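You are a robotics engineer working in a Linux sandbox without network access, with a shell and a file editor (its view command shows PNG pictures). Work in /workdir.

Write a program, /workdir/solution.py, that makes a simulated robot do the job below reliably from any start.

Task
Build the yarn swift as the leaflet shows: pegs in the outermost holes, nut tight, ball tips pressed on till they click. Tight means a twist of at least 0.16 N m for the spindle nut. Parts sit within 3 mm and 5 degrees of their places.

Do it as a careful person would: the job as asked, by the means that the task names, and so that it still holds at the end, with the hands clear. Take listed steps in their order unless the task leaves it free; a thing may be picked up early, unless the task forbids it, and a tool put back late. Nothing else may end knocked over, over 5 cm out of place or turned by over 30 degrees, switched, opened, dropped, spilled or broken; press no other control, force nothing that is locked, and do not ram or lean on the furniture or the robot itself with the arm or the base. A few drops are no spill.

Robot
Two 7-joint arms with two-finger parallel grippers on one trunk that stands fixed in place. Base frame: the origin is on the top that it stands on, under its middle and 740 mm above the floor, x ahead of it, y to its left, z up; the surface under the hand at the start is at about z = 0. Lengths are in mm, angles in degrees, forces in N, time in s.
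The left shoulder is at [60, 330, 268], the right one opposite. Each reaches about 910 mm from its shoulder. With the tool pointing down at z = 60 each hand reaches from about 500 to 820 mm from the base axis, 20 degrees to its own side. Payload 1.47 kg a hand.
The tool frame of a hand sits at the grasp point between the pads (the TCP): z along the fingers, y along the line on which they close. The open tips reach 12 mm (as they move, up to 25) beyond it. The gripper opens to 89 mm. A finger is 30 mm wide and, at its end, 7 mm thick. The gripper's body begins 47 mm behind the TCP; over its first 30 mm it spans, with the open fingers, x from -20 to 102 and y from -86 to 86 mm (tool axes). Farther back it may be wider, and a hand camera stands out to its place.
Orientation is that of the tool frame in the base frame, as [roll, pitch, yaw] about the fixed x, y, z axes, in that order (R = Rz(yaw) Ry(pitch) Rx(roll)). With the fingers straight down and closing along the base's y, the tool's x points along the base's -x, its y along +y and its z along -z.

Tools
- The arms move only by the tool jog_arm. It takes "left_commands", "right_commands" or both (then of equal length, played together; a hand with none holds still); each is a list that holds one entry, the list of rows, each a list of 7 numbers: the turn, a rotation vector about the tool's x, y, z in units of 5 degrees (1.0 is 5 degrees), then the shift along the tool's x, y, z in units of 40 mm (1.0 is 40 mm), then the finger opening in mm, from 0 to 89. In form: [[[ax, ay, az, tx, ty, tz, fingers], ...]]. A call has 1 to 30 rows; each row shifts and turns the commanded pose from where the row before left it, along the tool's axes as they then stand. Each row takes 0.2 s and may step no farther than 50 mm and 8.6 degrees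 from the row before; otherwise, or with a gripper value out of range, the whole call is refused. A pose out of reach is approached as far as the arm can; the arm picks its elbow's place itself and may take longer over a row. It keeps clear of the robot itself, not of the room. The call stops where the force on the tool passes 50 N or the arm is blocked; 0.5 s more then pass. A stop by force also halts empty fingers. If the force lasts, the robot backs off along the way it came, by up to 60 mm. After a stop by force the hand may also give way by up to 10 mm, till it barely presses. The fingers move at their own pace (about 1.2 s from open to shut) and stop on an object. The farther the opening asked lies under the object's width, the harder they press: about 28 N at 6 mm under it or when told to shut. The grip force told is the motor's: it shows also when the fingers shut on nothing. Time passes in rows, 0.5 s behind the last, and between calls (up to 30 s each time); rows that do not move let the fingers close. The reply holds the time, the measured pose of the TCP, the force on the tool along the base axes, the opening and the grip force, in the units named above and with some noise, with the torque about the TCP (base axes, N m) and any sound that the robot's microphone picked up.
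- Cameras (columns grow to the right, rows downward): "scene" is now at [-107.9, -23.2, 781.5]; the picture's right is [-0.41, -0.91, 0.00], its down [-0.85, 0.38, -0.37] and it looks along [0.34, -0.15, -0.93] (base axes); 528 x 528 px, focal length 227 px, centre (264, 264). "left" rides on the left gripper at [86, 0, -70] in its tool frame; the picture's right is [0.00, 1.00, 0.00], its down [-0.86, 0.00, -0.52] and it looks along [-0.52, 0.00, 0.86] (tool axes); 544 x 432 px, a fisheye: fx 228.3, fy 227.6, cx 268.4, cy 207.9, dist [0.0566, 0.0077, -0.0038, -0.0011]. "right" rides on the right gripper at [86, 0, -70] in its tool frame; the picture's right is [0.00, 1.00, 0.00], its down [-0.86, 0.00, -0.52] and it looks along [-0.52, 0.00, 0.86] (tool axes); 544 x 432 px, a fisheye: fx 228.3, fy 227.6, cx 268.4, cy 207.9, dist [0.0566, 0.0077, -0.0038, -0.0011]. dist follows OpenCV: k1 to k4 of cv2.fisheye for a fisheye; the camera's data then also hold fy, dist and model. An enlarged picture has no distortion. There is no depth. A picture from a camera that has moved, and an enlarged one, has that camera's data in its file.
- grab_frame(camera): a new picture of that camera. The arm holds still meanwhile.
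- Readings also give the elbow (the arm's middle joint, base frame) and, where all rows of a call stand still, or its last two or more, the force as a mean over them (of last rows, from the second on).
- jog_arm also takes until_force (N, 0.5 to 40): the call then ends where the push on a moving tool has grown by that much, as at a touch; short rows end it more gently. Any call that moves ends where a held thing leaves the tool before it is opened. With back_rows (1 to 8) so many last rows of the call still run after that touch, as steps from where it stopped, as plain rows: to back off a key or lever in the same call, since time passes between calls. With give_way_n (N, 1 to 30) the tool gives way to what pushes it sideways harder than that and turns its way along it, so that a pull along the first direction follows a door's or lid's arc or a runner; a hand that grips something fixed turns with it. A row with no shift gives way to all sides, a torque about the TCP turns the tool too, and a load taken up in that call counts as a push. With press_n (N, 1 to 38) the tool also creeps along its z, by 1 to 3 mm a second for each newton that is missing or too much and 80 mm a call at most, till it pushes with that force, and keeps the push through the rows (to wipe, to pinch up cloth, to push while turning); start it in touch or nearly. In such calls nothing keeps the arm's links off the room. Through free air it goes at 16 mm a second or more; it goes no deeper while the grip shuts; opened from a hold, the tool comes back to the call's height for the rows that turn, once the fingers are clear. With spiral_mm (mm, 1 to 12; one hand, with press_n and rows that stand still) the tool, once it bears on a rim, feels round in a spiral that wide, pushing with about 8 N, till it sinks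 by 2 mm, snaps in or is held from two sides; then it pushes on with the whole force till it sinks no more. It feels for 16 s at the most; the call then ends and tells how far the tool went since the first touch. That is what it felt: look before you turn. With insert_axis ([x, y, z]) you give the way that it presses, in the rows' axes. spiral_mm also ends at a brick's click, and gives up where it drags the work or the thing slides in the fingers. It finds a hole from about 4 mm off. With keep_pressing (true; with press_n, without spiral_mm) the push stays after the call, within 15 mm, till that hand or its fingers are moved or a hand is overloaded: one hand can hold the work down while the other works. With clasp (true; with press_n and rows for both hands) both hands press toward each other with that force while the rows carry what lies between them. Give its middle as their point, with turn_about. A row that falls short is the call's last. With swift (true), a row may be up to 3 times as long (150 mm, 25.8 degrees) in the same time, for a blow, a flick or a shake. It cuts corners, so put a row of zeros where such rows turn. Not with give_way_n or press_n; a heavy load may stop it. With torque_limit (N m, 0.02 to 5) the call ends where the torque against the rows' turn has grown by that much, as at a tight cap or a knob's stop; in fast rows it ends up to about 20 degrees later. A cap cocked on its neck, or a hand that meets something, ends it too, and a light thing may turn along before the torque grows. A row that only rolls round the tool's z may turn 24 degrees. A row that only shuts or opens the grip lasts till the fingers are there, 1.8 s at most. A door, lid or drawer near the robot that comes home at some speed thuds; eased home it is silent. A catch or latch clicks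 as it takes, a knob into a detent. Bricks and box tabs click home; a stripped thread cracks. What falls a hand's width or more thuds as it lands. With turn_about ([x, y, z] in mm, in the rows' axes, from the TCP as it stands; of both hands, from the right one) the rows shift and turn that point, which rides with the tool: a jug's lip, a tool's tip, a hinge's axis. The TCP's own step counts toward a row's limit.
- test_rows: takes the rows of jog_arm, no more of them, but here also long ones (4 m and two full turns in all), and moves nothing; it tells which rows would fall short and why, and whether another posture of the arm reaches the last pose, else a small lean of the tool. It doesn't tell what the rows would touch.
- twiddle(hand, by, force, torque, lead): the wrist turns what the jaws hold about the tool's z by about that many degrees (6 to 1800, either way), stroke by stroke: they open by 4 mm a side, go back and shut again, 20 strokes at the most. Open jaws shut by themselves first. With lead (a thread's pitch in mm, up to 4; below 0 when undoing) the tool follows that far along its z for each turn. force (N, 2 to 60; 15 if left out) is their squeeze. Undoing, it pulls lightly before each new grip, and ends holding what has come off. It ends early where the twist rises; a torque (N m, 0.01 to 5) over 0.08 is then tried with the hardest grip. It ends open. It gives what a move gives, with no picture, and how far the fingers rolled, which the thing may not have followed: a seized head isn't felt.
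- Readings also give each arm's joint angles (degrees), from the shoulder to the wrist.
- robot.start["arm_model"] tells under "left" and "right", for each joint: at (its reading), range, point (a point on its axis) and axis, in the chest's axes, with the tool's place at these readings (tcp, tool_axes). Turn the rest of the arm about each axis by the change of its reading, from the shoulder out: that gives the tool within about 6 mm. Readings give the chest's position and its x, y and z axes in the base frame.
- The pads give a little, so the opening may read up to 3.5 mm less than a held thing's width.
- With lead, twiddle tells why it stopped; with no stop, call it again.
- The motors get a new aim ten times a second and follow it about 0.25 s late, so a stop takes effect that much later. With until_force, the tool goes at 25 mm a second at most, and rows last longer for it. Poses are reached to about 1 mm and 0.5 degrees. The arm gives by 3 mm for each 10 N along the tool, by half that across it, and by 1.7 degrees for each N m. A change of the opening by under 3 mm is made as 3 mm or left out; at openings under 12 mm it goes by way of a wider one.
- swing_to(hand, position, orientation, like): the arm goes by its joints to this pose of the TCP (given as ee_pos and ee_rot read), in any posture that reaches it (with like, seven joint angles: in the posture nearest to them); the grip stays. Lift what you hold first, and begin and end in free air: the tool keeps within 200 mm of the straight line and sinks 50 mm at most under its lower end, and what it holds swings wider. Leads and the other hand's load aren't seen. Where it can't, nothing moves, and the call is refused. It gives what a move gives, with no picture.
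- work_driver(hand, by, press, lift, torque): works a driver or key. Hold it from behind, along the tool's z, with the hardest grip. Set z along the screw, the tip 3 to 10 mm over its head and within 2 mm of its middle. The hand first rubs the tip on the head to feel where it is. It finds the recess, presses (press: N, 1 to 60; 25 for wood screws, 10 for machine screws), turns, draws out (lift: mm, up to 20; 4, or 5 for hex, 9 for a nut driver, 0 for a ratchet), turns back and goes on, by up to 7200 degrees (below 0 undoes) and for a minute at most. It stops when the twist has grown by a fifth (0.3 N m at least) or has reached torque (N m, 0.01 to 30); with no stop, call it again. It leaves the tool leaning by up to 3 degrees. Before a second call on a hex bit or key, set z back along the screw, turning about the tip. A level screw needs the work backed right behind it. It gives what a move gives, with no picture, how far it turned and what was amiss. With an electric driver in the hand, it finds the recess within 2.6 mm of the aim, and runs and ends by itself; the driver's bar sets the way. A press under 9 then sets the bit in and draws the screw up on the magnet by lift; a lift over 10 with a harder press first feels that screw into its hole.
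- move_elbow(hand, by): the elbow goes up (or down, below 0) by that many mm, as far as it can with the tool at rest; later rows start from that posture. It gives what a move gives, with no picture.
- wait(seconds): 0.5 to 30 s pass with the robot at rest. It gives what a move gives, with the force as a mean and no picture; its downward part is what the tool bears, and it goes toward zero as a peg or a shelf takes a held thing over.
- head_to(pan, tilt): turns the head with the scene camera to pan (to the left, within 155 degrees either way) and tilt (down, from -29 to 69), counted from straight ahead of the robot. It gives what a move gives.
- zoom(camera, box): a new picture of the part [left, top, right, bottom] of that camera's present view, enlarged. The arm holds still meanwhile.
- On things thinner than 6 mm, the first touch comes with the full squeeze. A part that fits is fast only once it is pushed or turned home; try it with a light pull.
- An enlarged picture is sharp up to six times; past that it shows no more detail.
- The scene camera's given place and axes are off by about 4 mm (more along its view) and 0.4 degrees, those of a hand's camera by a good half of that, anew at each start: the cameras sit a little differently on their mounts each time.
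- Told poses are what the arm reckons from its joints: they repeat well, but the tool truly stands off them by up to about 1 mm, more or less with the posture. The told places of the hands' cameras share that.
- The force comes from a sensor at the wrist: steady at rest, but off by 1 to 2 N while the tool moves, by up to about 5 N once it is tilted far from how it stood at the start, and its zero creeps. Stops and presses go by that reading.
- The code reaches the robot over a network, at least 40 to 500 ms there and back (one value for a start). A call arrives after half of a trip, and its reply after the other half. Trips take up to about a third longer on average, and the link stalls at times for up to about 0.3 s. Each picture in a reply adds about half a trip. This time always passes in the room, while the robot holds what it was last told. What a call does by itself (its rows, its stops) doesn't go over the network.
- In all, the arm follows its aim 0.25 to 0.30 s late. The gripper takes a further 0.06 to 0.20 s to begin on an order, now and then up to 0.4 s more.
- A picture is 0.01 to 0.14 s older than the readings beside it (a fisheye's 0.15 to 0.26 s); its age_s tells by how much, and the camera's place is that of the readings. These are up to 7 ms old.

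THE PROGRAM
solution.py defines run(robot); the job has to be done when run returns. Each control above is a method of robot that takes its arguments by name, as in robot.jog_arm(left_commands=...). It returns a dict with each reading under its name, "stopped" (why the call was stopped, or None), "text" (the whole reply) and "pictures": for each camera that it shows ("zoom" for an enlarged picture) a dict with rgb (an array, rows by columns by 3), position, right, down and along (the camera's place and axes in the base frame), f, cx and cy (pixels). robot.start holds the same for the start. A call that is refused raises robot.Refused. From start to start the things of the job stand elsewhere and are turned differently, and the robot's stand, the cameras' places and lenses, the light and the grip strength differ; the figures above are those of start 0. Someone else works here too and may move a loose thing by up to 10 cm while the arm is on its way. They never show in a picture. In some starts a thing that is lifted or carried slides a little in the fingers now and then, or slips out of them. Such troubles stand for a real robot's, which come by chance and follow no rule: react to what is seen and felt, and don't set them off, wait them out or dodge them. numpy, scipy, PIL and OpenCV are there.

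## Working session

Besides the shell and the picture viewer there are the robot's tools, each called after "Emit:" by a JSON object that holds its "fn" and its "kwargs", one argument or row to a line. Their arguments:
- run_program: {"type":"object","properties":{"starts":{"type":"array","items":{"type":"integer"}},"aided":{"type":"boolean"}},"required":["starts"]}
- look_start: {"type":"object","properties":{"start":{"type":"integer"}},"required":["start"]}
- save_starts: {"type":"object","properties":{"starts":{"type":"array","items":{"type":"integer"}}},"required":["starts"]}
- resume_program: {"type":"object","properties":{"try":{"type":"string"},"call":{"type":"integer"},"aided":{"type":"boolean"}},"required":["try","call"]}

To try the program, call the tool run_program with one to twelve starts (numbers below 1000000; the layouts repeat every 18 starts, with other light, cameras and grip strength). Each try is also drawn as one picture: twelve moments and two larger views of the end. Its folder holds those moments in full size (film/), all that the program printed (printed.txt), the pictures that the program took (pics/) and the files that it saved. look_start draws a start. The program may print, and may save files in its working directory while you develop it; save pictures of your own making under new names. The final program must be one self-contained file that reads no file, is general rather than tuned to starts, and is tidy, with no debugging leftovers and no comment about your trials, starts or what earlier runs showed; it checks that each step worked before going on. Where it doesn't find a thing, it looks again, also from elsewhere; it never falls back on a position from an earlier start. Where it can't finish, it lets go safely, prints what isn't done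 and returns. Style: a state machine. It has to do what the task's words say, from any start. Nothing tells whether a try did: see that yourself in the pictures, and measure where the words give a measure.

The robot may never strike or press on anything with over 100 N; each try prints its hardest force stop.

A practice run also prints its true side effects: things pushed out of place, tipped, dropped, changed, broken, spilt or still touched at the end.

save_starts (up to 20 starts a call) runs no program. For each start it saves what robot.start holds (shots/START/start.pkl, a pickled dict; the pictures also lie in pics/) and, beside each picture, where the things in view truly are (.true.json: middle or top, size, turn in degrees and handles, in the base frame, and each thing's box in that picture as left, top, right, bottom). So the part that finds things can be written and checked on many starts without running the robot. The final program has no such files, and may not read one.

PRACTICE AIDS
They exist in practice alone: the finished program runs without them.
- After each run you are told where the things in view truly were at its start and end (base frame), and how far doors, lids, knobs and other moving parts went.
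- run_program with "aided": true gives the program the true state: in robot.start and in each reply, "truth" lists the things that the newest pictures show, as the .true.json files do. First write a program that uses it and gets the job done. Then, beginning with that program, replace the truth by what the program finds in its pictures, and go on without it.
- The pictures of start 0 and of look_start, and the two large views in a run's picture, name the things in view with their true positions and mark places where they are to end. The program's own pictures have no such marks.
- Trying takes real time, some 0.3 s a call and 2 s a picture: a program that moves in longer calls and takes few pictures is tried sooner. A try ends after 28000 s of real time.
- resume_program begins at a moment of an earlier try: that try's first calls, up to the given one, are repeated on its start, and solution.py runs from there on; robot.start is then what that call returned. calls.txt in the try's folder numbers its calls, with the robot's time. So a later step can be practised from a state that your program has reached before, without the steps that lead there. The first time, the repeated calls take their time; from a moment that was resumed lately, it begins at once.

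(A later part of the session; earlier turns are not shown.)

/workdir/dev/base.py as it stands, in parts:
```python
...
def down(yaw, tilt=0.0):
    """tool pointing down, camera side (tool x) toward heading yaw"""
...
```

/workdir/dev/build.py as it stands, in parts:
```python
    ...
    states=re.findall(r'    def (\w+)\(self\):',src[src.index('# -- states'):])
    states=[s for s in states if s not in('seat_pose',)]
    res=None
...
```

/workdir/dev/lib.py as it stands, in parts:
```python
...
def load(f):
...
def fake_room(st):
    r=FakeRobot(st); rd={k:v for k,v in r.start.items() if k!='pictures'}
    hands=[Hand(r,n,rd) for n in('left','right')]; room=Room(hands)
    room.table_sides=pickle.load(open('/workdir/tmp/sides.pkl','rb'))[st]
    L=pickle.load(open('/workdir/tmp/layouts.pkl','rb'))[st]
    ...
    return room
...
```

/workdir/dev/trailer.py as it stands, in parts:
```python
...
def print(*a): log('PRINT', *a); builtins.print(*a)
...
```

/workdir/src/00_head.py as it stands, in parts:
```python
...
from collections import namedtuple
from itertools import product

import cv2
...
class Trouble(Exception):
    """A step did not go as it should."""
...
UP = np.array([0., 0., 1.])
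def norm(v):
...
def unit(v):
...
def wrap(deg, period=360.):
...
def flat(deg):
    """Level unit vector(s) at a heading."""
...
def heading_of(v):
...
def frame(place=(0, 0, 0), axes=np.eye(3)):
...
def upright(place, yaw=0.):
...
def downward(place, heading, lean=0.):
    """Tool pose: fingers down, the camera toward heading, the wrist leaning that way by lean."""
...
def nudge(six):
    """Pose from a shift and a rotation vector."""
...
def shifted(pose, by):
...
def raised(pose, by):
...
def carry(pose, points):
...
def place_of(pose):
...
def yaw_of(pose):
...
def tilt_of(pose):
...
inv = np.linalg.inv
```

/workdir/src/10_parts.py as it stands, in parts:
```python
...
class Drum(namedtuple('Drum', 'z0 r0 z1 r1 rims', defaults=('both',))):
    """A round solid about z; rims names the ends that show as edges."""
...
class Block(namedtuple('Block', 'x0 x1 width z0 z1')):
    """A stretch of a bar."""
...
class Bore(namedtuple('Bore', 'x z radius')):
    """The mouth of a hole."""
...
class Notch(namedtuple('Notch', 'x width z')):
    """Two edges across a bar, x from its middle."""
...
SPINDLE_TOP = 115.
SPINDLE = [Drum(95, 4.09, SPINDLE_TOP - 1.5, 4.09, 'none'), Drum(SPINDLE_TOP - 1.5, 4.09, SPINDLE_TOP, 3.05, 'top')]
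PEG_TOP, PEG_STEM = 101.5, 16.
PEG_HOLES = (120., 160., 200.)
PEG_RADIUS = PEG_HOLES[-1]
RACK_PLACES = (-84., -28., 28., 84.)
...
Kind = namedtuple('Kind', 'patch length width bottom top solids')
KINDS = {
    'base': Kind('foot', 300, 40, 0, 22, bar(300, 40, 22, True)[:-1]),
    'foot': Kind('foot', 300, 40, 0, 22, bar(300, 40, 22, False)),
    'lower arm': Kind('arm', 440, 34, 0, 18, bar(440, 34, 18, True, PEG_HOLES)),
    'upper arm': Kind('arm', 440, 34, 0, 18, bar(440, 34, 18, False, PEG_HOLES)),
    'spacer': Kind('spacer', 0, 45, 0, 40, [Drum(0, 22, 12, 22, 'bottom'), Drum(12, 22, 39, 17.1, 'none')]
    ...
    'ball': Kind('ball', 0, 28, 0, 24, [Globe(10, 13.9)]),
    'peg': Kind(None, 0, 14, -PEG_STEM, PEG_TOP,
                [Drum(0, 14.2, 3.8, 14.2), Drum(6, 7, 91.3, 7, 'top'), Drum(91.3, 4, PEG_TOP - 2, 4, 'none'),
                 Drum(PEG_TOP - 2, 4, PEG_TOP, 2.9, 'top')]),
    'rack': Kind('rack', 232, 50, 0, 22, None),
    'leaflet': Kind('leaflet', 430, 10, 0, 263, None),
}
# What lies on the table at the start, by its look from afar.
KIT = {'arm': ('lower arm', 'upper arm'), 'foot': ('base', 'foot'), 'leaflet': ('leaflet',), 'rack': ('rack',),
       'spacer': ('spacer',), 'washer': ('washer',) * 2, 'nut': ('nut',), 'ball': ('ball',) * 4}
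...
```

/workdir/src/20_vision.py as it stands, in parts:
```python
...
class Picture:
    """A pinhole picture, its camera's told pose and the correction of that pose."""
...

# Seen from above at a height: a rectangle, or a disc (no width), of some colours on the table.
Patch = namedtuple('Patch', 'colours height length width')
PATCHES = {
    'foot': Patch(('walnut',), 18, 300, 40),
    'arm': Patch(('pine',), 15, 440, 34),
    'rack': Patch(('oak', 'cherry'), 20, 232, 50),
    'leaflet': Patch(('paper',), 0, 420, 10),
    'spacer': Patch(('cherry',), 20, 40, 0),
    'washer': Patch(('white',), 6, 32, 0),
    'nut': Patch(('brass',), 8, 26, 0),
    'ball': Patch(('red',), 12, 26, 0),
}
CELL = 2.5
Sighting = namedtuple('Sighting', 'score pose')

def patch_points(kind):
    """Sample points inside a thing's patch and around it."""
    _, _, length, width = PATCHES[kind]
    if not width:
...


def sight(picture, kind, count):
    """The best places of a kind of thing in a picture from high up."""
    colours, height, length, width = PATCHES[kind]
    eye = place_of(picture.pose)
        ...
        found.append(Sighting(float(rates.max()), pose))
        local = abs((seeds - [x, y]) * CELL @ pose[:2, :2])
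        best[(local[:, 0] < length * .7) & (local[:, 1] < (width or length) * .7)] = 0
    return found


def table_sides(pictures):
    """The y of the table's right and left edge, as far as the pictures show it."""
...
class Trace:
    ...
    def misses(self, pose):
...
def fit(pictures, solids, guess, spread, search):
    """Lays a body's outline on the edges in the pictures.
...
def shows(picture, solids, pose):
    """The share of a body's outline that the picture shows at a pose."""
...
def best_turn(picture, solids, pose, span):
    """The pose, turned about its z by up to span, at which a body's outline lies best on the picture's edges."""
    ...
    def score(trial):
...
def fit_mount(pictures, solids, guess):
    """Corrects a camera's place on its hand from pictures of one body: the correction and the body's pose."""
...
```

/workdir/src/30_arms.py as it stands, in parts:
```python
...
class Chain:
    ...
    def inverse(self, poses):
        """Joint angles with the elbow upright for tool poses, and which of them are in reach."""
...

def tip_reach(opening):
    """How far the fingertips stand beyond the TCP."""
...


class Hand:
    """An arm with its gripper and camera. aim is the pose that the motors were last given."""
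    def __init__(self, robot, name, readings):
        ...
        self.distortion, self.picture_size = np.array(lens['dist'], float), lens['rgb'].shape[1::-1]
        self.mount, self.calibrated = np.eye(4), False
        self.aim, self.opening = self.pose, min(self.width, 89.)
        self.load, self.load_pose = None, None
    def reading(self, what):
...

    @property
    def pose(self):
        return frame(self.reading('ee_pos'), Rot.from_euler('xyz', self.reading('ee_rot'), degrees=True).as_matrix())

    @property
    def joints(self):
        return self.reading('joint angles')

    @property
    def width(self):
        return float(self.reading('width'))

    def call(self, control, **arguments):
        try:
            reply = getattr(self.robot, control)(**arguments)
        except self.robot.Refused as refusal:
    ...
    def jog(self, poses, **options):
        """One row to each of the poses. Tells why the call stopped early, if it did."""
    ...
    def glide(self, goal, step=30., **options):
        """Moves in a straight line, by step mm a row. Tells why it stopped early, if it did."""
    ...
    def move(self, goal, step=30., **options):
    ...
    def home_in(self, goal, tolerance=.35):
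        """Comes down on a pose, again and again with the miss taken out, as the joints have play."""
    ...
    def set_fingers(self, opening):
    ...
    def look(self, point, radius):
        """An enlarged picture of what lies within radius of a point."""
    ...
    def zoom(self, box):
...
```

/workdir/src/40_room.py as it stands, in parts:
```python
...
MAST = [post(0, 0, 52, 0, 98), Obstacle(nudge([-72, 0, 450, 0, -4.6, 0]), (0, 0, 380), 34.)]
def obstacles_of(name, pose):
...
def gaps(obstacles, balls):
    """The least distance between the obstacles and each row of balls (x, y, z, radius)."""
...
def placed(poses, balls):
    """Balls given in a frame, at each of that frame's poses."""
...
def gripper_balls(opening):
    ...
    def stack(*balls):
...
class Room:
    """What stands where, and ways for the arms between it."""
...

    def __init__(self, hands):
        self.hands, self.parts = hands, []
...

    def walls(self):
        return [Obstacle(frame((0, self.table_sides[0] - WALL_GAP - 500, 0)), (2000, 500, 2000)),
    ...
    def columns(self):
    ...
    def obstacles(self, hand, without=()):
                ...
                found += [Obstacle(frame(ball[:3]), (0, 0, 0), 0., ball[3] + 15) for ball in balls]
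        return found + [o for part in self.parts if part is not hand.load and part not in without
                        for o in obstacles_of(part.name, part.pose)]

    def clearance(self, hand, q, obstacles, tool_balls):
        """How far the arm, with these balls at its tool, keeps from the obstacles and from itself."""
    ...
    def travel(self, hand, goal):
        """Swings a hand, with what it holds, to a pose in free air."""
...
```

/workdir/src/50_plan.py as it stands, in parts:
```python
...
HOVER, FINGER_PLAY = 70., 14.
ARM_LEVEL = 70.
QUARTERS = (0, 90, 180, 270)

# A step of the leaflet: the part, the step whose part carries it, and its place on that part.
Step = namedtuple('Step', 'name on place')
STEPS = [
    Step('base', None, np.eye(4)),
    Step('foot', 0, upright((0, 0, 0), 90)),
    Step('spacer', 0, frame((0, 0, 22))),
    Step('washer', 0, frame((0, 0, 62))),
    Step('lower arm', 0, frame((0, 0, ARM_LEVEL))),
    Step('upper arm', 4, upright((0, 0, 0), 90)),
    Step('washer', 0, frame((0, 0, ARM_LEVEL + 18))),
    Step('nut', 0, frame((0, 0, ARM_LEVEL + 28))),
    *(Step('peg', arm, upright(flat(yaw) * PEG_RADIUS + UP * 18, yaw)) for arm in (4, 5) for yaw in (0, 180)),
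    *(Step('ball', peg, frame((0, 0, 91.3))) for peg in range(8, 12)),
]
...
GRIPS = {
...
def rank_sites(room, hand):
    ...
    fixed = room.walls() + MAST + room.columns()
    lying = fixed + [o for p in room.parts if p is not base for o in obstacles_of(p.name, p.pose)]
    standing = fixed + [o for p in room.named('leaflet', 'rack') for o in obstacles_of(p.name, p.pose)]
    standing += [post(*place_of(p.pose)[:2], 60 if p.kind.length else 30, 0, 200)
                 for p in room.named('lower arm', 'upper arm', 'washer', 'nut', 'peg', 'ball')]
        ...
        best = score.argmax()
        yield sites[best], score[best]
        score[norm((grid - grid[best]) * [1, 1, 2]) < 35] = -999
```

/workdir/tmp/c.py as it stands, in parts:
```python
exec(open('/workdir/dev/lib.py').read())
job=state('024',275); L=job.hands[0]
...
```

View /workdir/tmp/a.png

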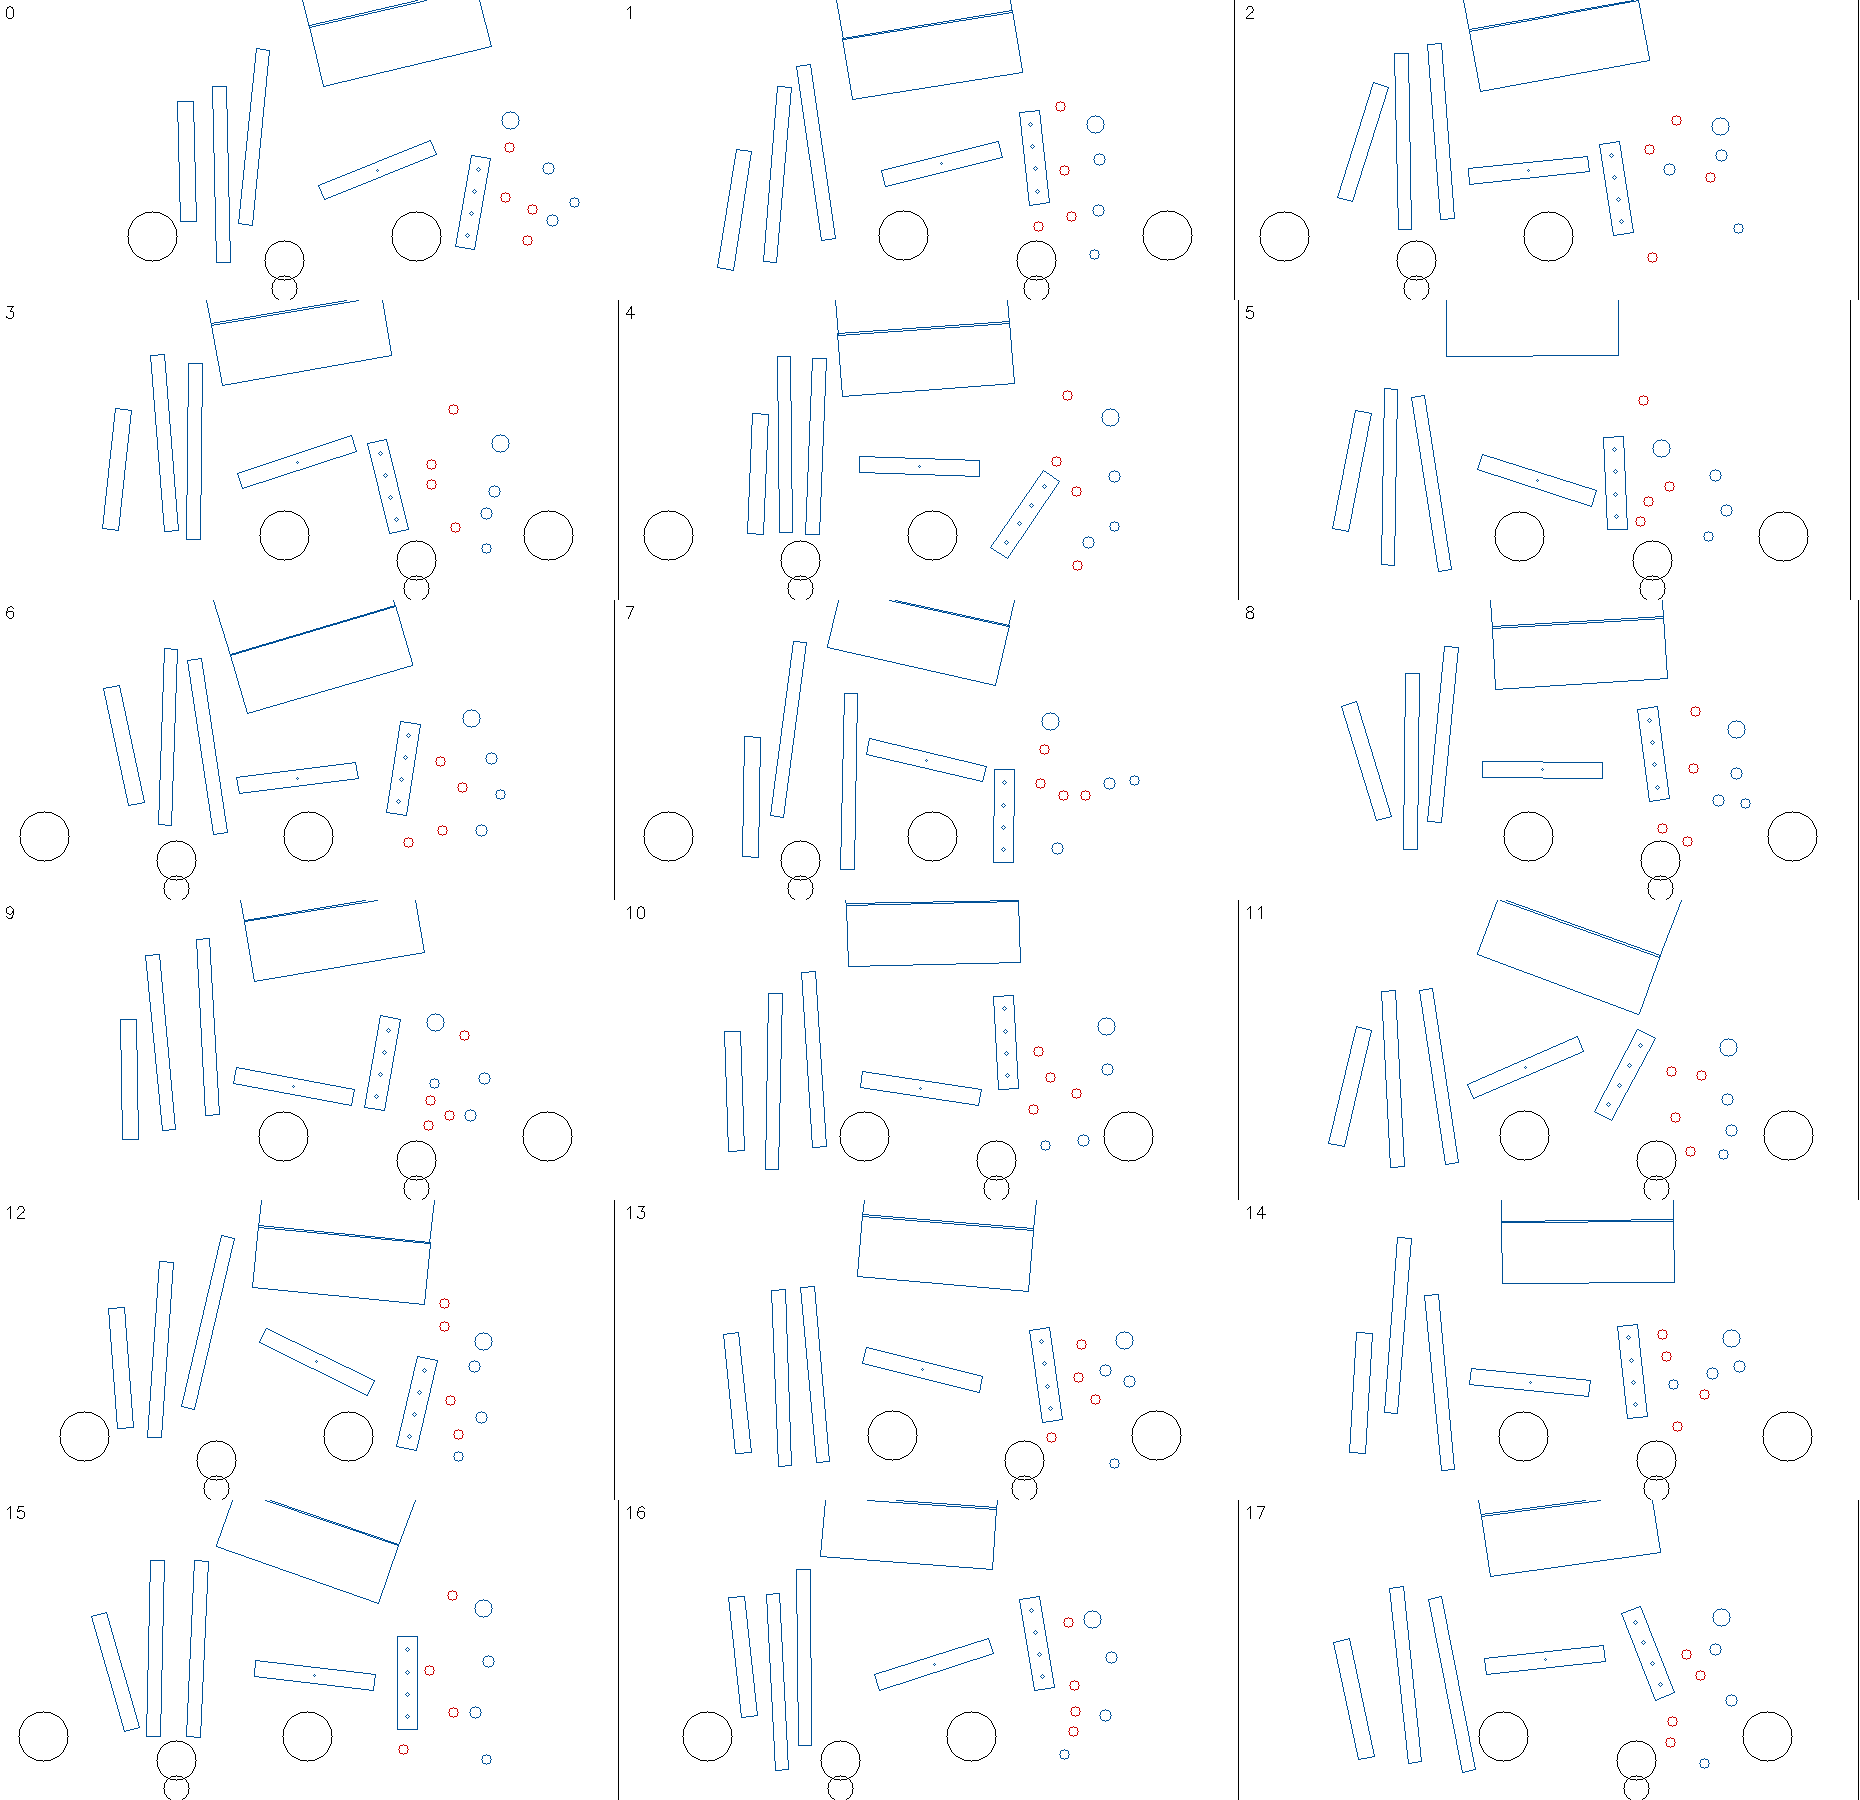

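```bash
cd /workdir && cp -r src tmp/src_old && python3 - <<'E'
import re
def sub(f,a,b,n=1):
    s=open(f).read(); assert a in s,(f,a); open(f,'w').write(s.replace(a,b) if n==0 else s.replace(a,b,n))
# parts
f='src/10_parts.py'
sub(f,"PEG_TOP, PEG_STEM = 101.5, 16.\n","PEG_TOP, PEG_SHOULDER, PEG_STEM = 102., 90.5, 18.\nSTUD = [Drum(PEG_SHOULDER, 4, PEG_TOP - 2, 4, 'none'), Drum(PEG_TOP - 2, 4, PEG_TOP, 2.9, 'top')]\n")
sub(f,"""    'peg': Kind(None, 0, 14, -PEG_STEM, PEG_TOP,
                [Drum(0, 14.2, 3.8, 14.2), Drum(6, 7, 91.3, 7, 'top'), Drum(91.3, 4, PEG_TOP - 2, 4, 'none'),
                 Drum(PEG_TOP - 2, 4, PEG_TOP, 2.9, 'top')]),
""","""    'peg': Kind('peg', 0, 14, -PEG_STEM, PEG_TOP, [Drum(0, 14.2, 3.8, 14.2), Drum(6, 7, PEG_SHOULDER, 7, 'top'), *STUD]),
""")
s=open(f).read()
s=s[:s.index("# What lies on the table")]+'''KIT = ('lower arm', 'upper arm', 'base', 'foot', 'leaflet', 'rack', 'spacer', 'nut', *['washer'] * 2, *['ball'] * 4)
# Bars that look alike from afar; the first has its notch up.
TWINS = {'arm': ('lower arm', 'upper arm'), 'foot': ('base', 'foot')}


class Part:
    """A thing of the kit. pose is None while it is missing; misses are the places where it was sought in vain."""

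    def __init__(self, name, pose=None):
        self.name, self.pose, self.fitted, self.misses = name, pose, False, []

    @property
    def kind(self):
        return KINDS[self.name]

    def lose(self):
        if self.pose is not None:
            self.misses.append(self.pose)
        self.pose, self.fitted = None, False
'''
open(f,'w').write(s)
# vision
f='src/20_vision.py'
s=open(f).read()
a=s.index("# Seen from above at a height"); b=s.index("CELL = 2.5")
s=s[:a]+'''# Seen from above at a height: a rectangle, or a disc (no width), of some colours on the table.
# A sighting counts from the least score on.
Patch = namedtuple('Patch', 'colours height length width least')
PATCHES = {
    'foot': Patch(('walnut',), 18, 300, 40, .66),
    'arm': Patch(('pine',), 15, 440, 34, .6),
    'rack': Patch(('oak', 'cherry'), 20, 232, 50, .5),
    'leaflet': Patch(('paper',), 0, 420, 10, .6),
    'spacer': Patch(('cherry',), 20, 40, 0, .6),
    'washer': Patch(('white',), 6, 32, 0, .75),
    'nut': Patch(('brass',), 8, 26, 0, .55),
    'ball': Patch(('red',), 12, 26, 0, .4),
}
'''+s[b:]
s=s.replace("_, _, length, width = PATCHES[kind]","length, width = PATCHES[kind].length, PATCHES[kind].width")
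s=s.replace("colours, height, length, width = PATCHES[kind]","colours, height, length, width, least = PATCHES[kind]")
s=s.replace("""        local = abs((seeds - [x, y]) * CELL @ pose[:2, :2])
        best[(local[:, 0] < length * .7) & (local[:, 1] < (width or length) * .7)] = 0
    return found""","""        local = abs((seeds - [x, y]) * CELL @ pose[:2, :2])
        best[(local[:, 0] < length * .7) & (local[:, 1] < (width or length) * .7)] = 0
    return [s for s in found if s.score > least]""")
open(f,'w').write(s)
# arms
f='src/30_arms.py'
sub(f,"""    def call(self, control""","""    @property
    def thrust(self):
        \"\"\"How hard the hand presses down.\"\"\"
        return float(self.reading('contact_force')[2])

    @property
    def clicked(self):
        heard = self.readings['text'].partition('heard:')[2]
        return 'snap' in heard or 'click' in heard

    @property
    def holding(self):
        return self.load is not None and self.width > 3 and self.reading('finger_force') > 10

    def call(self, control""")
sub(f,"        self.mount, self.calibrated = np.eye(4), False\n","        self.mount = np.eye(4)\n")
open(f,'a').write('''

class Push:
    """A push at the end of an arm. The cross tips on its spindle under it, so the hand follows that arc.

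    seat is the tool's pose with the part home and the cross level; height tells how far the part is from home.
    """
    PLAY, SLACK, GIVE = 4.3, .7, .11

    def __init__(self, hand, hub, seat, height):
        out = unit((place_of(seat) - hub) * [1, 1, 0])
        self.hand, self.seat, self.pivot, self.axis = hand, seat, hub + 10 * out, np.cross(UP, out)
        self.rest, self.lead, self.clicked = hand.thrust, UP * height, False
        self.follow([self.tipped(shifted(seat, self.lead), angle) for angle in np.linspace(0, self.PLAY, 10)])

    def tipped(self, pose, angle):
        return frame(self.pivot) @ nudge([0, 0, 0, *(self.axis * angle)]) @ frame(-self.pivot) @ pose

    def follow(self, poses):
        stopped = self.hand.jog(poses)
        if stopped:
            raise Trouble(f'the push was stopped: {stopped}')
        self.clicked |= self.hand.clicked
        self.force = self.hand.thrust - self.rest
        self.angle = self.PLAY + self.SLACK + self.GIVE * self.force
        *self.drift, self.height = place_of(self.tipped(self.hand.pose, -self.angle)) - place_of(self.seat)

    def deepen(self, by):
        self.lead = self.lead - [*(.4 * np.array(self.drift)), by]
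        self.follow([self.tipped(shifted(self.seat, self.lead + UP * left), self.angle) for left in (by / 2, 0)])

    def ease_off(self):
        """Takes the force off and lets the cross come back level."""
        slack = UP * self.height
        self.hand.jog([self.tipped(shifted(self.seat, slack + (self.lead - slack) * max(2 * share - 1, 0)), self.angle * share)
                       for share in np.linspace(1, 0, 12)])
''')
# room
f='src/40_room.py'
s=open(f).read()
a=s.index("    def __init__(self, hands):"); b=s.index("    def walls(self):")
s=s[:a]+'''    def __init__(self, hands, table_sides):
        self.hands, self.table_sides = hands, table_sides
        self.parts = [Part(name) for name in KIT]

    def named(self, *names):
        return [part for part in self.parts if part.name in names]

    def missing(self):
        return [part for part in self.parts if part.pose is None]

    def shapes(self, parts):
        return [o for part in parts if part.pose is not None for o in obstacles_of(part.name, part.pose)]

    def take_stock(self, pictures):
        """Looks for the missing parts in pictures from high up."""
        seen = {}
        for part in self.missing():
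            patch = part.kind.patch
            same = [other for other in self.parts if other.kind.patch == patch]
            if patch not in seen:
                mounted = self.shapes(other for other in same if other.fitted)
                seen[patch] = [s for picture in pictures for s in sight(picture, patch, len(same) + 2) if gaps(
                    mounted, np.linspace([*place_of(s.pose), 6], [*place_of(picture.pose), 6], 60)) > 0]
            taken = MAST + self.columns() + self.shapes(self.parts)
            free = [s for s in seen[patch] if gaps(taken, np.array([[*place_of(s.pose)[:2], 3, 6]])) > 0]
            if free:
                self.put(part, max(free, key=lambda s: s.score - .1 * sum(
                    norm(place_of(s.pose - miss)) < 15 for miss in part.misses)).pose)

    def put(self, part, pose):
        """Notes where a part was found. The rack takes its pegs along."""
        if part.name == 'rack' and part.misses:
            before = part.misses[-1]
            pose = upright(place_of(pose), yaw_of(before) + wrap(yaw_of(pose) - yaw_of(before), 180))
            for peg in self.racked():
                peg.pose = pose @ inv(before) @ peg.pose
        elif part.name == 'rack':
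            self.parts += [Part('peg', pose @ frame((x, 0, part.kind.top))) for x in RACK_PLACES]
        part.pose = pose

    def racked(self):
        return [peg for peg in self.named('peg') if not peg.fitted and peg.pose is not None and tilt_of(peg.pose) < 10]

'''+s[b:]
s=s.replace("""        return found + [o for part in self.parts if part is not hand.load and part not in without
                        for o in obstacles_of(part.name, part.pose)]
""","""        return found + self.shapes(part for part in self.parts if part is not hand.load and part not in without)
""")
open(f,'w').write(s)
# plan
f='src/50_plan.py'
sub(f,"frame((0, 0, 91.3))","frame((0, 0, PEG_SHOULDER))")
sub(f,"QUARTERS = (0, 90, 180, 270)\n","QUARTERS = (0, 90, 180, 270)\nLOWER_ARM, UPPER_ARM = 4, 5\n")
sub(f,"Step('upper arm', 4,","Step('upper arm', LOWER_ARM,")
sub(f,"for arm in (4, 5) for yaw in (0, 180)),","\n      for arm in (LOWER_ARM, UPPER_ARM) for yaw in (0, 180)),")
sub(f,"UP * 18, yaw)) \n","UP * 18, yaw))\n")
sub(f,"    lying = fixed + [o for p in room.parts if p is not base for o in obstacles_of(p.name, p.pose)]\n    standing = fixed + [o for p in room.named('leaflet', 'rack') for o in obstacles_of(p.name, p.pose)]\n",
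 "    lying = fixed + room.shapes(p for p in room.parts if p is not base)\n    standing = fixed + room.shapes(room.named('leaflet', 'rack'))\n")
sub(f,"        yield sites[best], score[best]\n","        yield sites[best]\n")
open(f,'a').write('''

def resting_places(room, near):
    """Poses on the table with room for the fingers around them, the nearest first."""
    right, left = room.table_sides
    spots = np.stack(np.meshgrid(np.arange(60., 520, 30), np.arange(right + 60, left - 60, 30), [0.]), -1).reshape(-1, 3)
    column = np.array([(0, 0, z, 60) for z in (10, 70, 130)])
    spots = spots[gaps(MAST + room.columns() + room.shapes(room.parts), placed(frame(spots), column)) > 0]
    return frame(spots[np.argsort(norm(spots - near))])


def best_relay(room, worker, parts, target):
    """How the other hand can bring one of the parts within the worker's reach: the part, the move and the place."""
    helper, = (hand for hand in room.hands if hand is not worker)
    for part in parts:
        near = (place_of(part.pose) + place_of(target)) / 2
        for spot in resting_places(room, near)[:60:4]:
            found = best_move(room, helper, [part], spot)
            if found and moves_for(room, worker, Part(part.name, spot), target):
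                return *found, spot
    return None


def rehearse(room, hand, site):
    """How many of the steps a hand can do with the base at a site."""
    room, built = copy(room), []
    room.parts = [copy(part) for part in room.parts]
    for step in STEPS:
        target = site if step.on is None else built[step.on].pose @ step.place
        spare = [part for part in room.named(step.name) if not part.fitted]
        found = best_move(room, hand, spare, target)
        if not found and (spare[0].kind.length or not any(
                moves_for(room, hand, Part(step.name, spot), target) for spot in resting_places(room, place_of(site))[:60:10])):
            break
        part = found[0] if found else spare[0]
        part.pose, part.fitted = target, True
        built.append(part)
    return len(built)
''')
sub('src/00_head.py',"from itertools import product\n","from copy import copy\nfrom itertools import islice, product\n")
E
cat > src/60_job.py <<'E'


# ---------------------------------------------------------------- the job

TABLE_LENGTH = 1400.
SURVEY_BOX, SURVEY_LEVEL = [130, 0, 410, 245], 430.
# Sets of places to look down from: x, and the distances from the table's right edge.
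VIEWS = ((310, (260, 710, 1160)), (250, (170, 520, 870, 1220)), (380, (330, 620, 910, 1200)))
ARM_END = [Block(-60, 20, 33.6, -18, 0), Bore(0, 0, 5.15)]
PEG_END = [Drum(80, 7, PEG_SHOULDER, 7, 'top'), *STUD]
SEEN = .45
NUT_PITCH, NUT_TWIST = 1.25, .23
TRIES = 7


class Job:
    """The state machine. Each state is a method that returns the next one."""

    def __init__(self, robot):
        readings = {key: value for key, value in robot.start.items() if key != 'pictures'}
        self.hands = [Hand(robot, name, readings) for name in ('left', 'right')]
        self.room = Room(self.hands, table_sides([Picture(robot.start['pictures']['scene'])]))
        self.built, self.parked = [], set()
        self.worker = self.site = self.part = self.move = self.target = None
        self.hand, self.free_level = self.hands[0], 0.
        self.aside, self.surveys, self.troubles = False, 0, 0

    @property
    def step(self):
        return STEPS[len(self.built)]

    # -- moving

    def park(self, hand):
        if hand.name in self.parked:
            return
        foot = hand.chain.shoulder * [1, 1, 0]
        for azimuth in np.sign(foot[1]) * np.array([60, 30, 0]):
            pose = downward(foot + flat(azimuth) * 250 + UP * 560, azimuth)
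            if self.room.clearance(hand, hand.chain.inverse(pose)[0], self.room.walls(), gripper_balls(89))[0] > 25:
                break
        self.room.travel(hand, pose)
        self.parked.add(hand.name)

    def send(self, hand, pose):
        """Brings a hand to a pose in free air, with the other one out of the way."""
        for other in self.hands:
            if other is not hand:
                self.park(other)
        self.parked.discard(hand.name)
        self.hand, self.free_level = hand, 0.
        self.room.travel(hand, pose)
        self.free_level = pose[2, 3]

    def aim_at(self, target):
        self.move = self.move._replace(put=target @ inv(self.target) @ self.move.put)
        self.target = target

    def seat_pose(self):
        """The tool's pose with the held part in its place."""
        return self.move.put @ inv(self.move.hold) @ inv(self.hand.load_pose)

    def touch_down(self, goal, step=1., force=3.):
        """Lowers the hand till it touches. Tells how far over the goal that was, or None."""
        hand = self.hand
        stopped = hand.glide(raised(hand.aim, goal[2, 3] - 4 - hand.pose[2, 3]), step, until_force=force)
        return hand.pose[2, 3] - goal[2, 3] if stopped else None

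    def enter(self, rim, depth):
        """Leads the held part in by depth from the tool pose at which it meets the spindle."""
        hand = self.hand
        hand.home_in(raised(rim, 4))
        if self.touch_down(raised(rim, 4 - depth), 1., 8) is not None:
            hand.jog([hand.aim] * 2, press_n=8, spiral_mm=5, insert_axis=(-UP @ hand.aim[:3, :3]).tolist())
        if hand.pose[2, 3] > rim[2, 3] - depth + 2 or not hand.holding:
            raise Trouble(f'the {self.part.name} did not go over the spindle')

    def start_push(self, seat, rim, free):
        """Leads the hand from over the rim to the height at which the fit gets tight, and takes up the cross's play."""
        self.hand.home_in(raised(seat, rim + 3))
        self.hand.move(raised(self.hand.aim, free - rim - 3), 1)
        return Push(self.hand, place_of(self.built[LOWER_ARM].pose), seat, free)

    # -- measuring

    def measure(self, part):
        """Measures a part that lies under the hand. A bar may turn out to be its twin."""
        kind = part.kind
        middle = place_of(part.pose) + UP * (50 if part.name == 'base' else kind.top / 2)
        picture = self.hand.look(middle, 70 if kind.length else max(kind.width, kind.top * .8) / 2 + 20)

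        def fitted(name):
            return fit([picture], KINDS[name].solids + SPINDLE * (name == 'base'), part.pose,
                       (8, 8, 0, 0, 0, 3 * bool(kind.length)), (15, 15, 0))

        name = part.name
        if kind.length:
            notched, plain = TWINS[kind.patch]
            mouth = [Notch(kind.width / 2 + 1.8, kind.width, kind.top)]
            name = notched if shows(picture, mouth, fitted(notched).pose) > .5 else plain
        found = fitted(name)
        centre = SPINDLE if name == 'base' else KINDS[name].solids[-1:]
        if found.support < SEEN or kind.length and shows(picture, centre, found.pose) < SEEN:
            raise Trouble(f'the {part.name} is not where it was seen')
        if name != part.name:
            twin, = self.room.named(name)
            if twin.fitted:
                raise Trouble(f'the {part.name} is not recognised')
            twin.name, part.name = part.name, name
        for along in self.room.racked() + self.room.named('rack') if name == 'peg' else []:
            along.pose = along.pose if along is part else shifted(along.pose, place_of(found.pose - part.pose))
        part.pose = found.pose

    def measure_load(self):
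        """Measures how the hand holds its part."""
        hand = self.hand
        kind, pose = hand.load.kind, hand.pose @ hand.load_pose
        pictures = [hand.look(place_of(pose) + UP * min(kind.top / 2, 15), 45 if kind.length else kind.width / 2 + 22)]
        if kind.length:
            pictures.append(hand.look(carry(pose, (kind.length / 4 + 40, 0, kind.top)), 60))
        found = fit(pictures, kind.solids, pose, (3, .4, 0, 0, 0, 0), (5, 0, 0))
        slipped = fit(pictures, kind.solids, pose, (3, .4, 1.5, .3, 2, .3 * bool(kind.length)), (5, 0, 3))
        if slipped.support > found.support + .1:
            found = slipped
        if kind.length:
            found = fit(pictures[:1], kind.solids[-1:], found.pose, (2, 1, 0, 0, 0, 0), (2, 0, 0))
        if found.support < SEEN:
            raise Trouble(f'the {hand.load.name} is not in the fingers as it was taken')
        hand.load_pose = inv(hand.pose) @ found.pose

    def measure_seat(self):
        """Measures the spindle, hole or stud that the present part goes onto."""
        step, carrier = self.step, self.built[self.step.on]
        if step.name == 'peg':
            pose, solids, height = carrier.pose @ step.place, ARM_END, 0
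        elif step.name == 'ball':
            pose, solids, height = carrier.pose, PEG_END, PEG_TOP - 5
        else:
            pose, solids, height = self.built[0].pose, SPINDLE, SPINDLE_TOP - 4
        found = fit([self.hand.look(place_of(pose) + UP * height, 26)], solids, pose,
                    (5, 5, 0, 0, 0, 2 * (step.name == 'peg')), (11, 11, 0))
        if found.support < SEEN:
            raise Trouble(f'the place for the {step.name} is not where it was')
        shift = place_of(found.pose - pose)
        target = shifted(carrier.pose @ step.place, shift)
        if step.name in ('peg', 'ball'):
            hub = place_of(self.built[LOWER_ARM].pose)
            self.turn_cross(wrap(heading_of(place_of(found.pose) - hub) - heading_of(place_of(pose) - hub)))
        else:
            self.shift_swift(shift)
        self.aim_at(target)

    def shift_swift(self, by):
        for part in self.built:
            part.pose = shifted(part.pose, by)

    def turn_cross(self, by):
        hub = place_of(self.built[LOWER_ARM].pose)
        for part in self.built[LOWER_ARM:]:
            part.pose = upright(hub, by) @ frame(-hub) @ part.pose

    # -- states

    def survey(self):
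        """Looks down on the whole table."""
        right, pictures = self.room.table_sides[0], []
        x, ys = VIEWS[self.surveys % len(VIEWS)]
        self.surveys += 1
        for y in right + np.array(ys):
            self.send(min(self.hands, key=lambda h: abs(h.chain.shoulder[1] - y)), downward((x, y, SURVEY_LEVEL), 0))
            pictures.append(self.hand.zoom(SURVEY_BOX))
        right = min(right, table_sides(pictures)[0])
        self.room.table_sides = right, right + TABLE_LENGTH
        self.room.take_stock(pictures)
        if self.room.missing():
            raise Trouble(f'the {self.room.missing()[0].name} was not found')
        if self.worker is None:
            leaflet, = self.room.named('leaflet')
            near, far = sorted(self.room.named('base', 'foot'), key=lambda p: norm(place_of(p.pose - leaflet.pose)))
            near.name, far.name = 'base', 'foot'
        return self.choose if self.built else self.plan_site

    def search(self):
        """Looks down on the place where a part went missing."""
        last = self.room.missing()[0].misses
        if last:
            right, left = self.room.table_sides
            y = np.clip(last[-1][1, 3], right + 200, left - 200)
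            self.send(min(self.hands, key=lambda h: abs(h.chain.shoulder[1] - y)), downward((310, y, SURVEY_LEVEL), 0))
            self.room.take_stock([self.hand.zoom(SURVEY_BOX)])
        return self.survey if self.room.missing() else self.choose if self.built else self.plan_site

    def plan_site(self):
        """Picks the hand that builds, and a place for the base that leaves room for every step."""
        base, = self.room.named('base')
        self.worker = min(self.hands, key=lambda h: norm(h.chain.shoulder - place_of(base.pose)))
        for hand in self.hands:
            if hand is not self.worker:
                self.park(hand)
        most = 0
        for site in islice(rank_sites(self.room, self.worker), 8):
            steps = rehearse(self.room, self.worker, site)
            if steps > most:
                self.site, most = site, steps
            if most == len(STEPS):
                break
        if not most:
            raise Trouble('there is no room to build the swift')
        return self.choose

    def choose(self):
        """Picks a part for the next step, and the way to take it."""
        if len(self.built) == len(STEPS):
            return self.finish
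        step, self.part = self.step, None
        for hand in self.hands:
            if hand is not self.worker:
                self.park(hand)
        self.target = self.site if step.on is None else self.built[step.on].pose @ step.place
        spare = [part for part in self.room.named(step.name) if not part.fitted]
        found = best_move(self.room, self.worker, spare, self.target)
        self.aside = found is None
        if found:
            self.part, self.move = found
            return self.approach
        self.park(self.worker)
        found = best_relay(self.room, self.worker, spare, self.target)
        if found is None:
            raise Trouble(f'the {step.name} cannot be brought to its place')
        self.part, self.move, self.target = found
        return self.approach

    def approach(self):
        hand, part = self.move.hand, self.part
        self.send(hand, raised(self.move.pick, HOVER))
        hand.set_fingers(GRIPS[part.name].width + FINGER_PLAY)
        name, before = part.name, part.pose
        self.measure(part)
        if part.name != name:
            return self.plan_site if name == 'base' else self.choose
        self.move = self.move._replace(pick=part.pose @ inv(before) @ self.move.pick)
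        return self.pick

    def pick(self):
        hand, part, pick = self.hand, self.part, self.move.pick
        hand.move(raised(pick, 45))
        hand.move(raised(pick, 10), 6, until_force=8)
        hand.home_in(raised(pick, 4), .6)
        hand.move(raised(hand.aim, pick[2, 3] - hand.pose[2, 3]), 2)
        hand.set_fingers(0)
        if abs(hand.width + 1.5 - GRIPS[part.name].width) > 3.5:
            raise Trouble(f'the fingers did not close on the {part.name}')
        miss = place_of(inv(hand.pose) @ pick) * [1, 0, 1]
        hand.load, hand.load_pose = part, frame(miss) @ inv(self.move.hold)
        hand.move(raised(hand.aim, 24), 4)
        hand.move(raised(hand.aim, HOVER - 24), 12)
        return self.bring

    def bring(self):
        part = self.part
        if not self.aside and self.built:
            self.aim_at(self.built[self.step.on].pose @ self.step.place)
        self.send(self.hand, raised(self.move.put, rise_over(part.name, self.target)))
        if not self.hand.holding:
            raise Trouble(f'the {part.name} has left the fingers')
        if self.aside or part.name == 'base':
            return self.set_down
        self.measure_load()
        if not part.kind.length:
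            self.measure_seat()
        return {'nut': self.screw_on, 'peg': self.plug_in, 'ball': self.press_on}.get(part.name, self.thread_on)

    def set_down(self):
        seat = self.seat_pose()
        self.hand.move(raised(seat, 24))
        self.touch_down(raised(seat, 10), 4, 5)
        self.touch_down(seat)
        return self.release

    def thread_on(self):
        """Slides a part down the spindle."""
        hand, seat = self.hand, self.seat_pose()
        rim = raised(seat, SPINDLE_TOP - self.target[2, 3])
        if self.part.name in ('foot', 'upper arm'):
            rim = raised(rim, -self.part.kind.top / 2)
        self.enter(rim, 6)
        for _ in range(4):
            if hand.pose[2, 3] > seat[2, 3] + 8:
                self.touch_down(raised(seat, 9), 2.5, 6)
            over = self.touch_down(seat, 1.2, 4)
            if over is None or over < 2.5:
                return self.release
        raise Trouble(f'the {self.part.name} did not go down to its place')

    def screw_on(self):
        hand = self.hand
        self.enter(raised(self.seat_pose(), SPINDLE_TOP - self.target[2, 3]), 6)
        self.touch_down(raised(hand.aim, -6), .6, 3)
        for _ in range(5):
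            stopped = hand.call('twiddle', hand=hand.name, by=1800, force=15, torque=.07, lead=NUT_PITCH)['stopped']
            hand.aim, hand.opening = hand.pose, hand.width
            if stopped:
                return self.tighten
        raise Trouble('the nut does not come to a stop')

    def tighten(self):
        hand = self.hand
        hand.move(downward([*place_of(self.target)[:2], place_of(self.seat_pose())[2]], yaw_of(hand.pose)), 2)
        rest = hand.reading('ft_torque')[2]
        hand.set_fingers(0)
        for _ in range(20):
            hand.jog([hand.aim @ upright((0, 0, 0), turn) for turn in (1.5, 3)])
            if hand.reading('ft_torque')[2] - rest > NUT_TWIST:
                return self.release
        raise Trouble('the nut does not get tight')

    def plug_in(self):
        """Pushes a peg into its hole till the force rises past what the sliding took."""
        push, sliding = self.start_push(self.seat_pose(), PEG_STEM, 11), 0.
        while push.force < (6 if push.height > PEG_STEM - 3 else 26) and push.height > -4:
            if push.height > 2:
                sliding = max(sliding, push.force)
            elif push.force > sliding + 5:
                break
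            push.deepen(2)
        push.ease_off()
        if push.height > PEG_STEM - 3:
            raise Trouble('the peg missed its hole')
        return self.release if -4 < push.height < 2 else self.press_home

    def press_on(self):
        """Pushes a ball onto its stud, as hard as the fingers hold it."""
        stud = PEG_TOP - PEG_SHOULDER
        push = self.start_push(self.seat_pose(), stud, 7)
        while not push.clicked and push.force < (6 if push.height > stud - 3 else 9) and push.height > -1:
            push.deepen(1.6)
        push.ease_off()
        if push.height > stud - 3:
            raise Trouble('the ball missed its stud')
        return self.release if push.clicked else self.press_home

    def press_home(self):
        """Presses a peg or a ball the rest of its way with the shut fingertips."""
        hand, part = self.hand, self.part
        self.let_go()
        hand.set_fingers(0)
        seat = downward(place_of(self.target) + UP * (part.kind.top + SHUT_TIP), yaw_of(hand.pose))
        push = self.start_push(seat, 8, 5)
        while not push.clicked and push.force < (24 if part.name == 'peg' else 34) and push.height > -5:
            push.deepen(2)
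        push.ease_off()
        hand.move(raised(hand.aim, 30), 10)
        if not push.clicked and push.height > 1.5:
            raise Trouble(f'the {part.name} does not go home')
        return self.release

    def let_go(self):
        hand, part = self.hand, self.part
        if hand.load:
            part.pose = upright(place_of(self.target), yaw_of(hand.pose @ hand.load_pose))
        hand.set_fingers(GRIPS[part.name].width + 12)
        hand.load = None
        top = self.target[2, 3] + part.kind.top
        hand.move(raised(hand.aim, max(top, SPINDLE_TOP) + 50 - hand.pose[2, 3]), 15)

    def release(self):
        self.let_go()
        if self.aside:
            return self.choose
        return self.calibrate if self.part.name == 'base' else self.check

    def calibrate(self):
        """Measures the base from several sides, which also corrects the place of the hand's camera."""
        hand, base = self.hand, self.part
        hand.set_fingers(70)
        azimuth = heading_of(place_of(base.pose) - hand.chain.shoulder)
        tip, pictures = place_of(base.pose) + UP * SPINDLE_TOP, []
        for turn, back, height in ((-110, 0, 55), (0, 0, 55), (110, 0, 55), (70, 70, 45)):
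            self.send(hand, downward(tip + UP * height - flat(azimuth + turn) * back, azimuth + turn))
            pictures.append(hand.look(tip - UP * 50, 50))
        hand.mount, pose = fit_mount(pictures, base.kind.solids + SPINDLE, base.pose)
        base.pose = upright(place_of(pose) * [1, 1, 0], yaw_of(pose))
        return self.tick_off

    def check(self):
        """Looks whether the part sits in its place."""
        hand, part = self.hand, self.part
        kind = part.kind
        if part.name in ('peg', 'ball'):
            picture = hand.look(place_of(part.pose) + UP * kind.top * .6, 45)
        else:
            picture = hand.look(place_of(part.pose) + UP * (kind.top + SPINDLE_TOP - part.pose[2, 3]) / 2, 60 if kind.length else 40)
            spindle = fit([picture], SPINDLE, self.built[0].pose, (3, 3, 0, 0, 0, 0), (5, 5, 0))
        found = fit([picture], kind.solids[:1] if part.name == 'peg' else kind.solids, part.pose, (3, 3, 0, 0, 0, 3 * bool(kind.length)), (5, 5, 0))
        if part.name == 'peg':
            fit([picture], PEG_END, part.pose, (3, 3, 0, 0, 0, 0), (9, 9, 0))
        if kind.length:
            part.pose = upright(place_of(part.pose), yaw_of(found.pose))
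        return self.tick_off

    def tick_off(self):
        self.part.fitted, self.troubles = True, 0
        self.built.append(self.part)
        return self.measure_cross if self.part.name == 'nut' else self.choose

    def measure_cross(self):
        """Measures how the cross is turned."""
        hand, upper = self.worker, self.built[UPPER_ARM]
        if not hand.load:
            hand.set_fingers(70)
        azimuth = heading_of(place_of(upper.pose) - hand.chain.shoulder)
        heading = azimuth + wrap(yaw_of(upper.pose) - azimuth, 180)
        self.send(hand, downward(place_of(upper.pose) + UP * (170 if hand.load else 130), heading))
        picture = hand.look(place_of(upper.pose) + flat(heading) * 70, 200)
        solids = upper.kind.solids[:-1]
        found = fit([picture], solids, best_turn(picture, solids, upper.pose, 44), (1, 1, 0, 0, 0, 2), (0, 0, 0))
        self.turn_cross(wrap(yaw_of(found.pose) - yaw_of(upper.pose)))
        return self.bring if hand.load else self.choose

    def recover(self):
        """Gets the hand into free air. It tries again with what it still holds, or looks for the part."""
        hand, part = self.hand, self.part
        held = hand.holding
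        if not held and hand.opening < 20:
            hand.set_fingers(GRIPS[part.name].width + FINGER_PLAY if part else 60)
        hand.glide(raised(hand.aim, max(self.free_level - hand.pose[2, 3], 15)), 6)
        if held and hand.holding:
            if self.troubles % 2 == 0 and part.name != 'peg':
                self.move, self.target, self.aside = self.move._replace(put=self.move.pick), part.pose, True
            return self.measure_cross if part.name in ('peg', 'ball') and not self.aside else self.bring
        hand.load, self.part = None, None
        if part and not part.fitted:
            (self.room.named('rack')[0] if part.name == 'peg' else part).lose()
        return self.search if self.room.missing() else self.choose if self.built else self.survey

    def give_up(self):
        """Sets down what the hand holds, and tells what is left."""
        hand = self.hand
        print('Not done:', ', '.join(step.name for step in STEPS[len(self.built):]) or 'clearing the hands')
        with suppress(Trouble):
            hand.glide(raised(hand.aim, max(self.free_level - hand.pose[2, 3], 15)), 6)
            if hand.holding:
                self.send(hand, raised(self.move.pick, HOVER))
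                self.touch_down(self.move.pick, 3, 5)
        with suppress(Trouble):
            hand.load = None
            hand.set_fingers(hand.width + FINGER_PLAY)
            hand.glide(raised(hand.aim, HOVER), 10)
            self.park(hand)

    def finish(self):
        for hand in self.hands:
            self.park(hand)
        print('The yarn swift is built.')

    def run(self, state):
        while state:
            try:
                state = state()
            except Trouble as trouble:
                print(trouble)
                self.troubles += 1
                state = self.recover if self.troubles < TRIES else self.give_up


def run(robot):
    job = Job(robot)
    job.run(job.survey)
E
python3 - <<'E'
def sub(f,a,b):
    s=open(f).read(); assert a in s,(f,a); open(f,'w').write(s.replace(a,b,1))
sub('/workdir/src/00_head.py',"from copy import copy\n","from contextlib import suppress\nfrom copy import copy\n")
sub('/workdir/src/30_arms.py',"def tip_reach(opening):","SHUT_TIP = 24.3\n\n\ndef tip_reach(opening):")
sub('/workdir/dev/build.py',"not in('seat_pose',)","not in('seat_pose','let_go')")
sub('/workdir/dev/lib.py',"room=Room(hands)\n    room.table_sides=pickle.load(open('/workdir/tmp/sides.pkl','rb'))[st]","room=Room(hands,pickle.load(open('/workdir/tmp/sides.pkl','rb'))[st]); room.parts=[]")
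E
cat > tmp/reh.py <<'E'
exec(open('dev/lib.py').read())
def park(room,h):
    for az in ((60,30,0) if h.name=='left' else (-60,-30,0)):
        P=downward(h.chain.shoulder*[1,1,0]+flat(az)*250+UP*560,az); q,ok=h.chain.inverse(P)
        if ok[0] and room.clearance(h,q,room.walls(),gripper_balls(89))[0]>25: break
    h.readings[h.name+'_joint angles']=q[0]
for st in map(int,sys.argv[1:]):
  room=fake_room(st); base=room.named('base')[0]
  for h in room.hands: park(room,h)
  hand=min(room.hands,key=lambda h:norm(h.chain.shoulder-place_of(base.pose))); s=''; t=time.time()
  for site in islice(rank_sites(room,hand),8):
    n=rehearse(room,hand,site); s+=f' {n}'
    if n==16: break
  print(st,s,place_of(site)[:2].round(),'%.0f'%yaw_of(site),'%.0fs'%(time.time()-t),flush=True)
E
(OMP_NUM_THREADS=1 python3 tmp/reh.py 0 1 2 3 4 5 6 7 8 > tmp/o1 2>&1 & OMP_NUM_THREADS=1 python3 tmp/reh.py 9 10 11 12 13 14 15 16 17 > tmp/o2 2>&1; wait); cat tmp/o1 tmp/o2; python3 -c "
import pickle; s=pickle.load(open('shots/0/start.pkl','rb')); print(s.keys())"
```

```text
0  16 [ 295. -224.] 152 1s
1  16 [270. 365.] 144 2s
2  16 [ 294. -271.] 51 1s
3  16 [295. 367.] 143 2s
4  16 [ 274. -309.] 48 2s
5  16 [280. 387.] 62 2s
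6  16 [ 265. -284.] 57 1s
7  16 [ 280. -286.] 57 2s
8  16 [285. 334.] 45 1s
9  16 [304. 336.] 45 1s
10  16 [319. 208.] 126 1s
11  16 [270. 387.] 148 2s
12  16 [ 315. -122.] 29 1s
13  16 [265. 243.] 116 2s
14  16 [274. 355.] 54 1s
15  16 [ 271. -397.] 118 1s
16  16 [ 279. -225.] 68 2s
17  16 [300. 197.] 121 2s
dict_keys(['stopped', 'text', 'time_s', 'left_ee_pos', 'left_ee_rot', 'left_contact_force', 'left_ft_torque', 'left_width', 'left_finger_force', 'left_joint angles', 'left_elbow', 'right_ee_pos', 'right_ee_rot', 'right_contact_force', 'right_ft_torque', 'right_width', 'right_finger_force', 'right_joint angles', 'right_elbow', 'chest position', 'chest axes', 'head pan, tilt', 'pictures', 'arm_model'])
```

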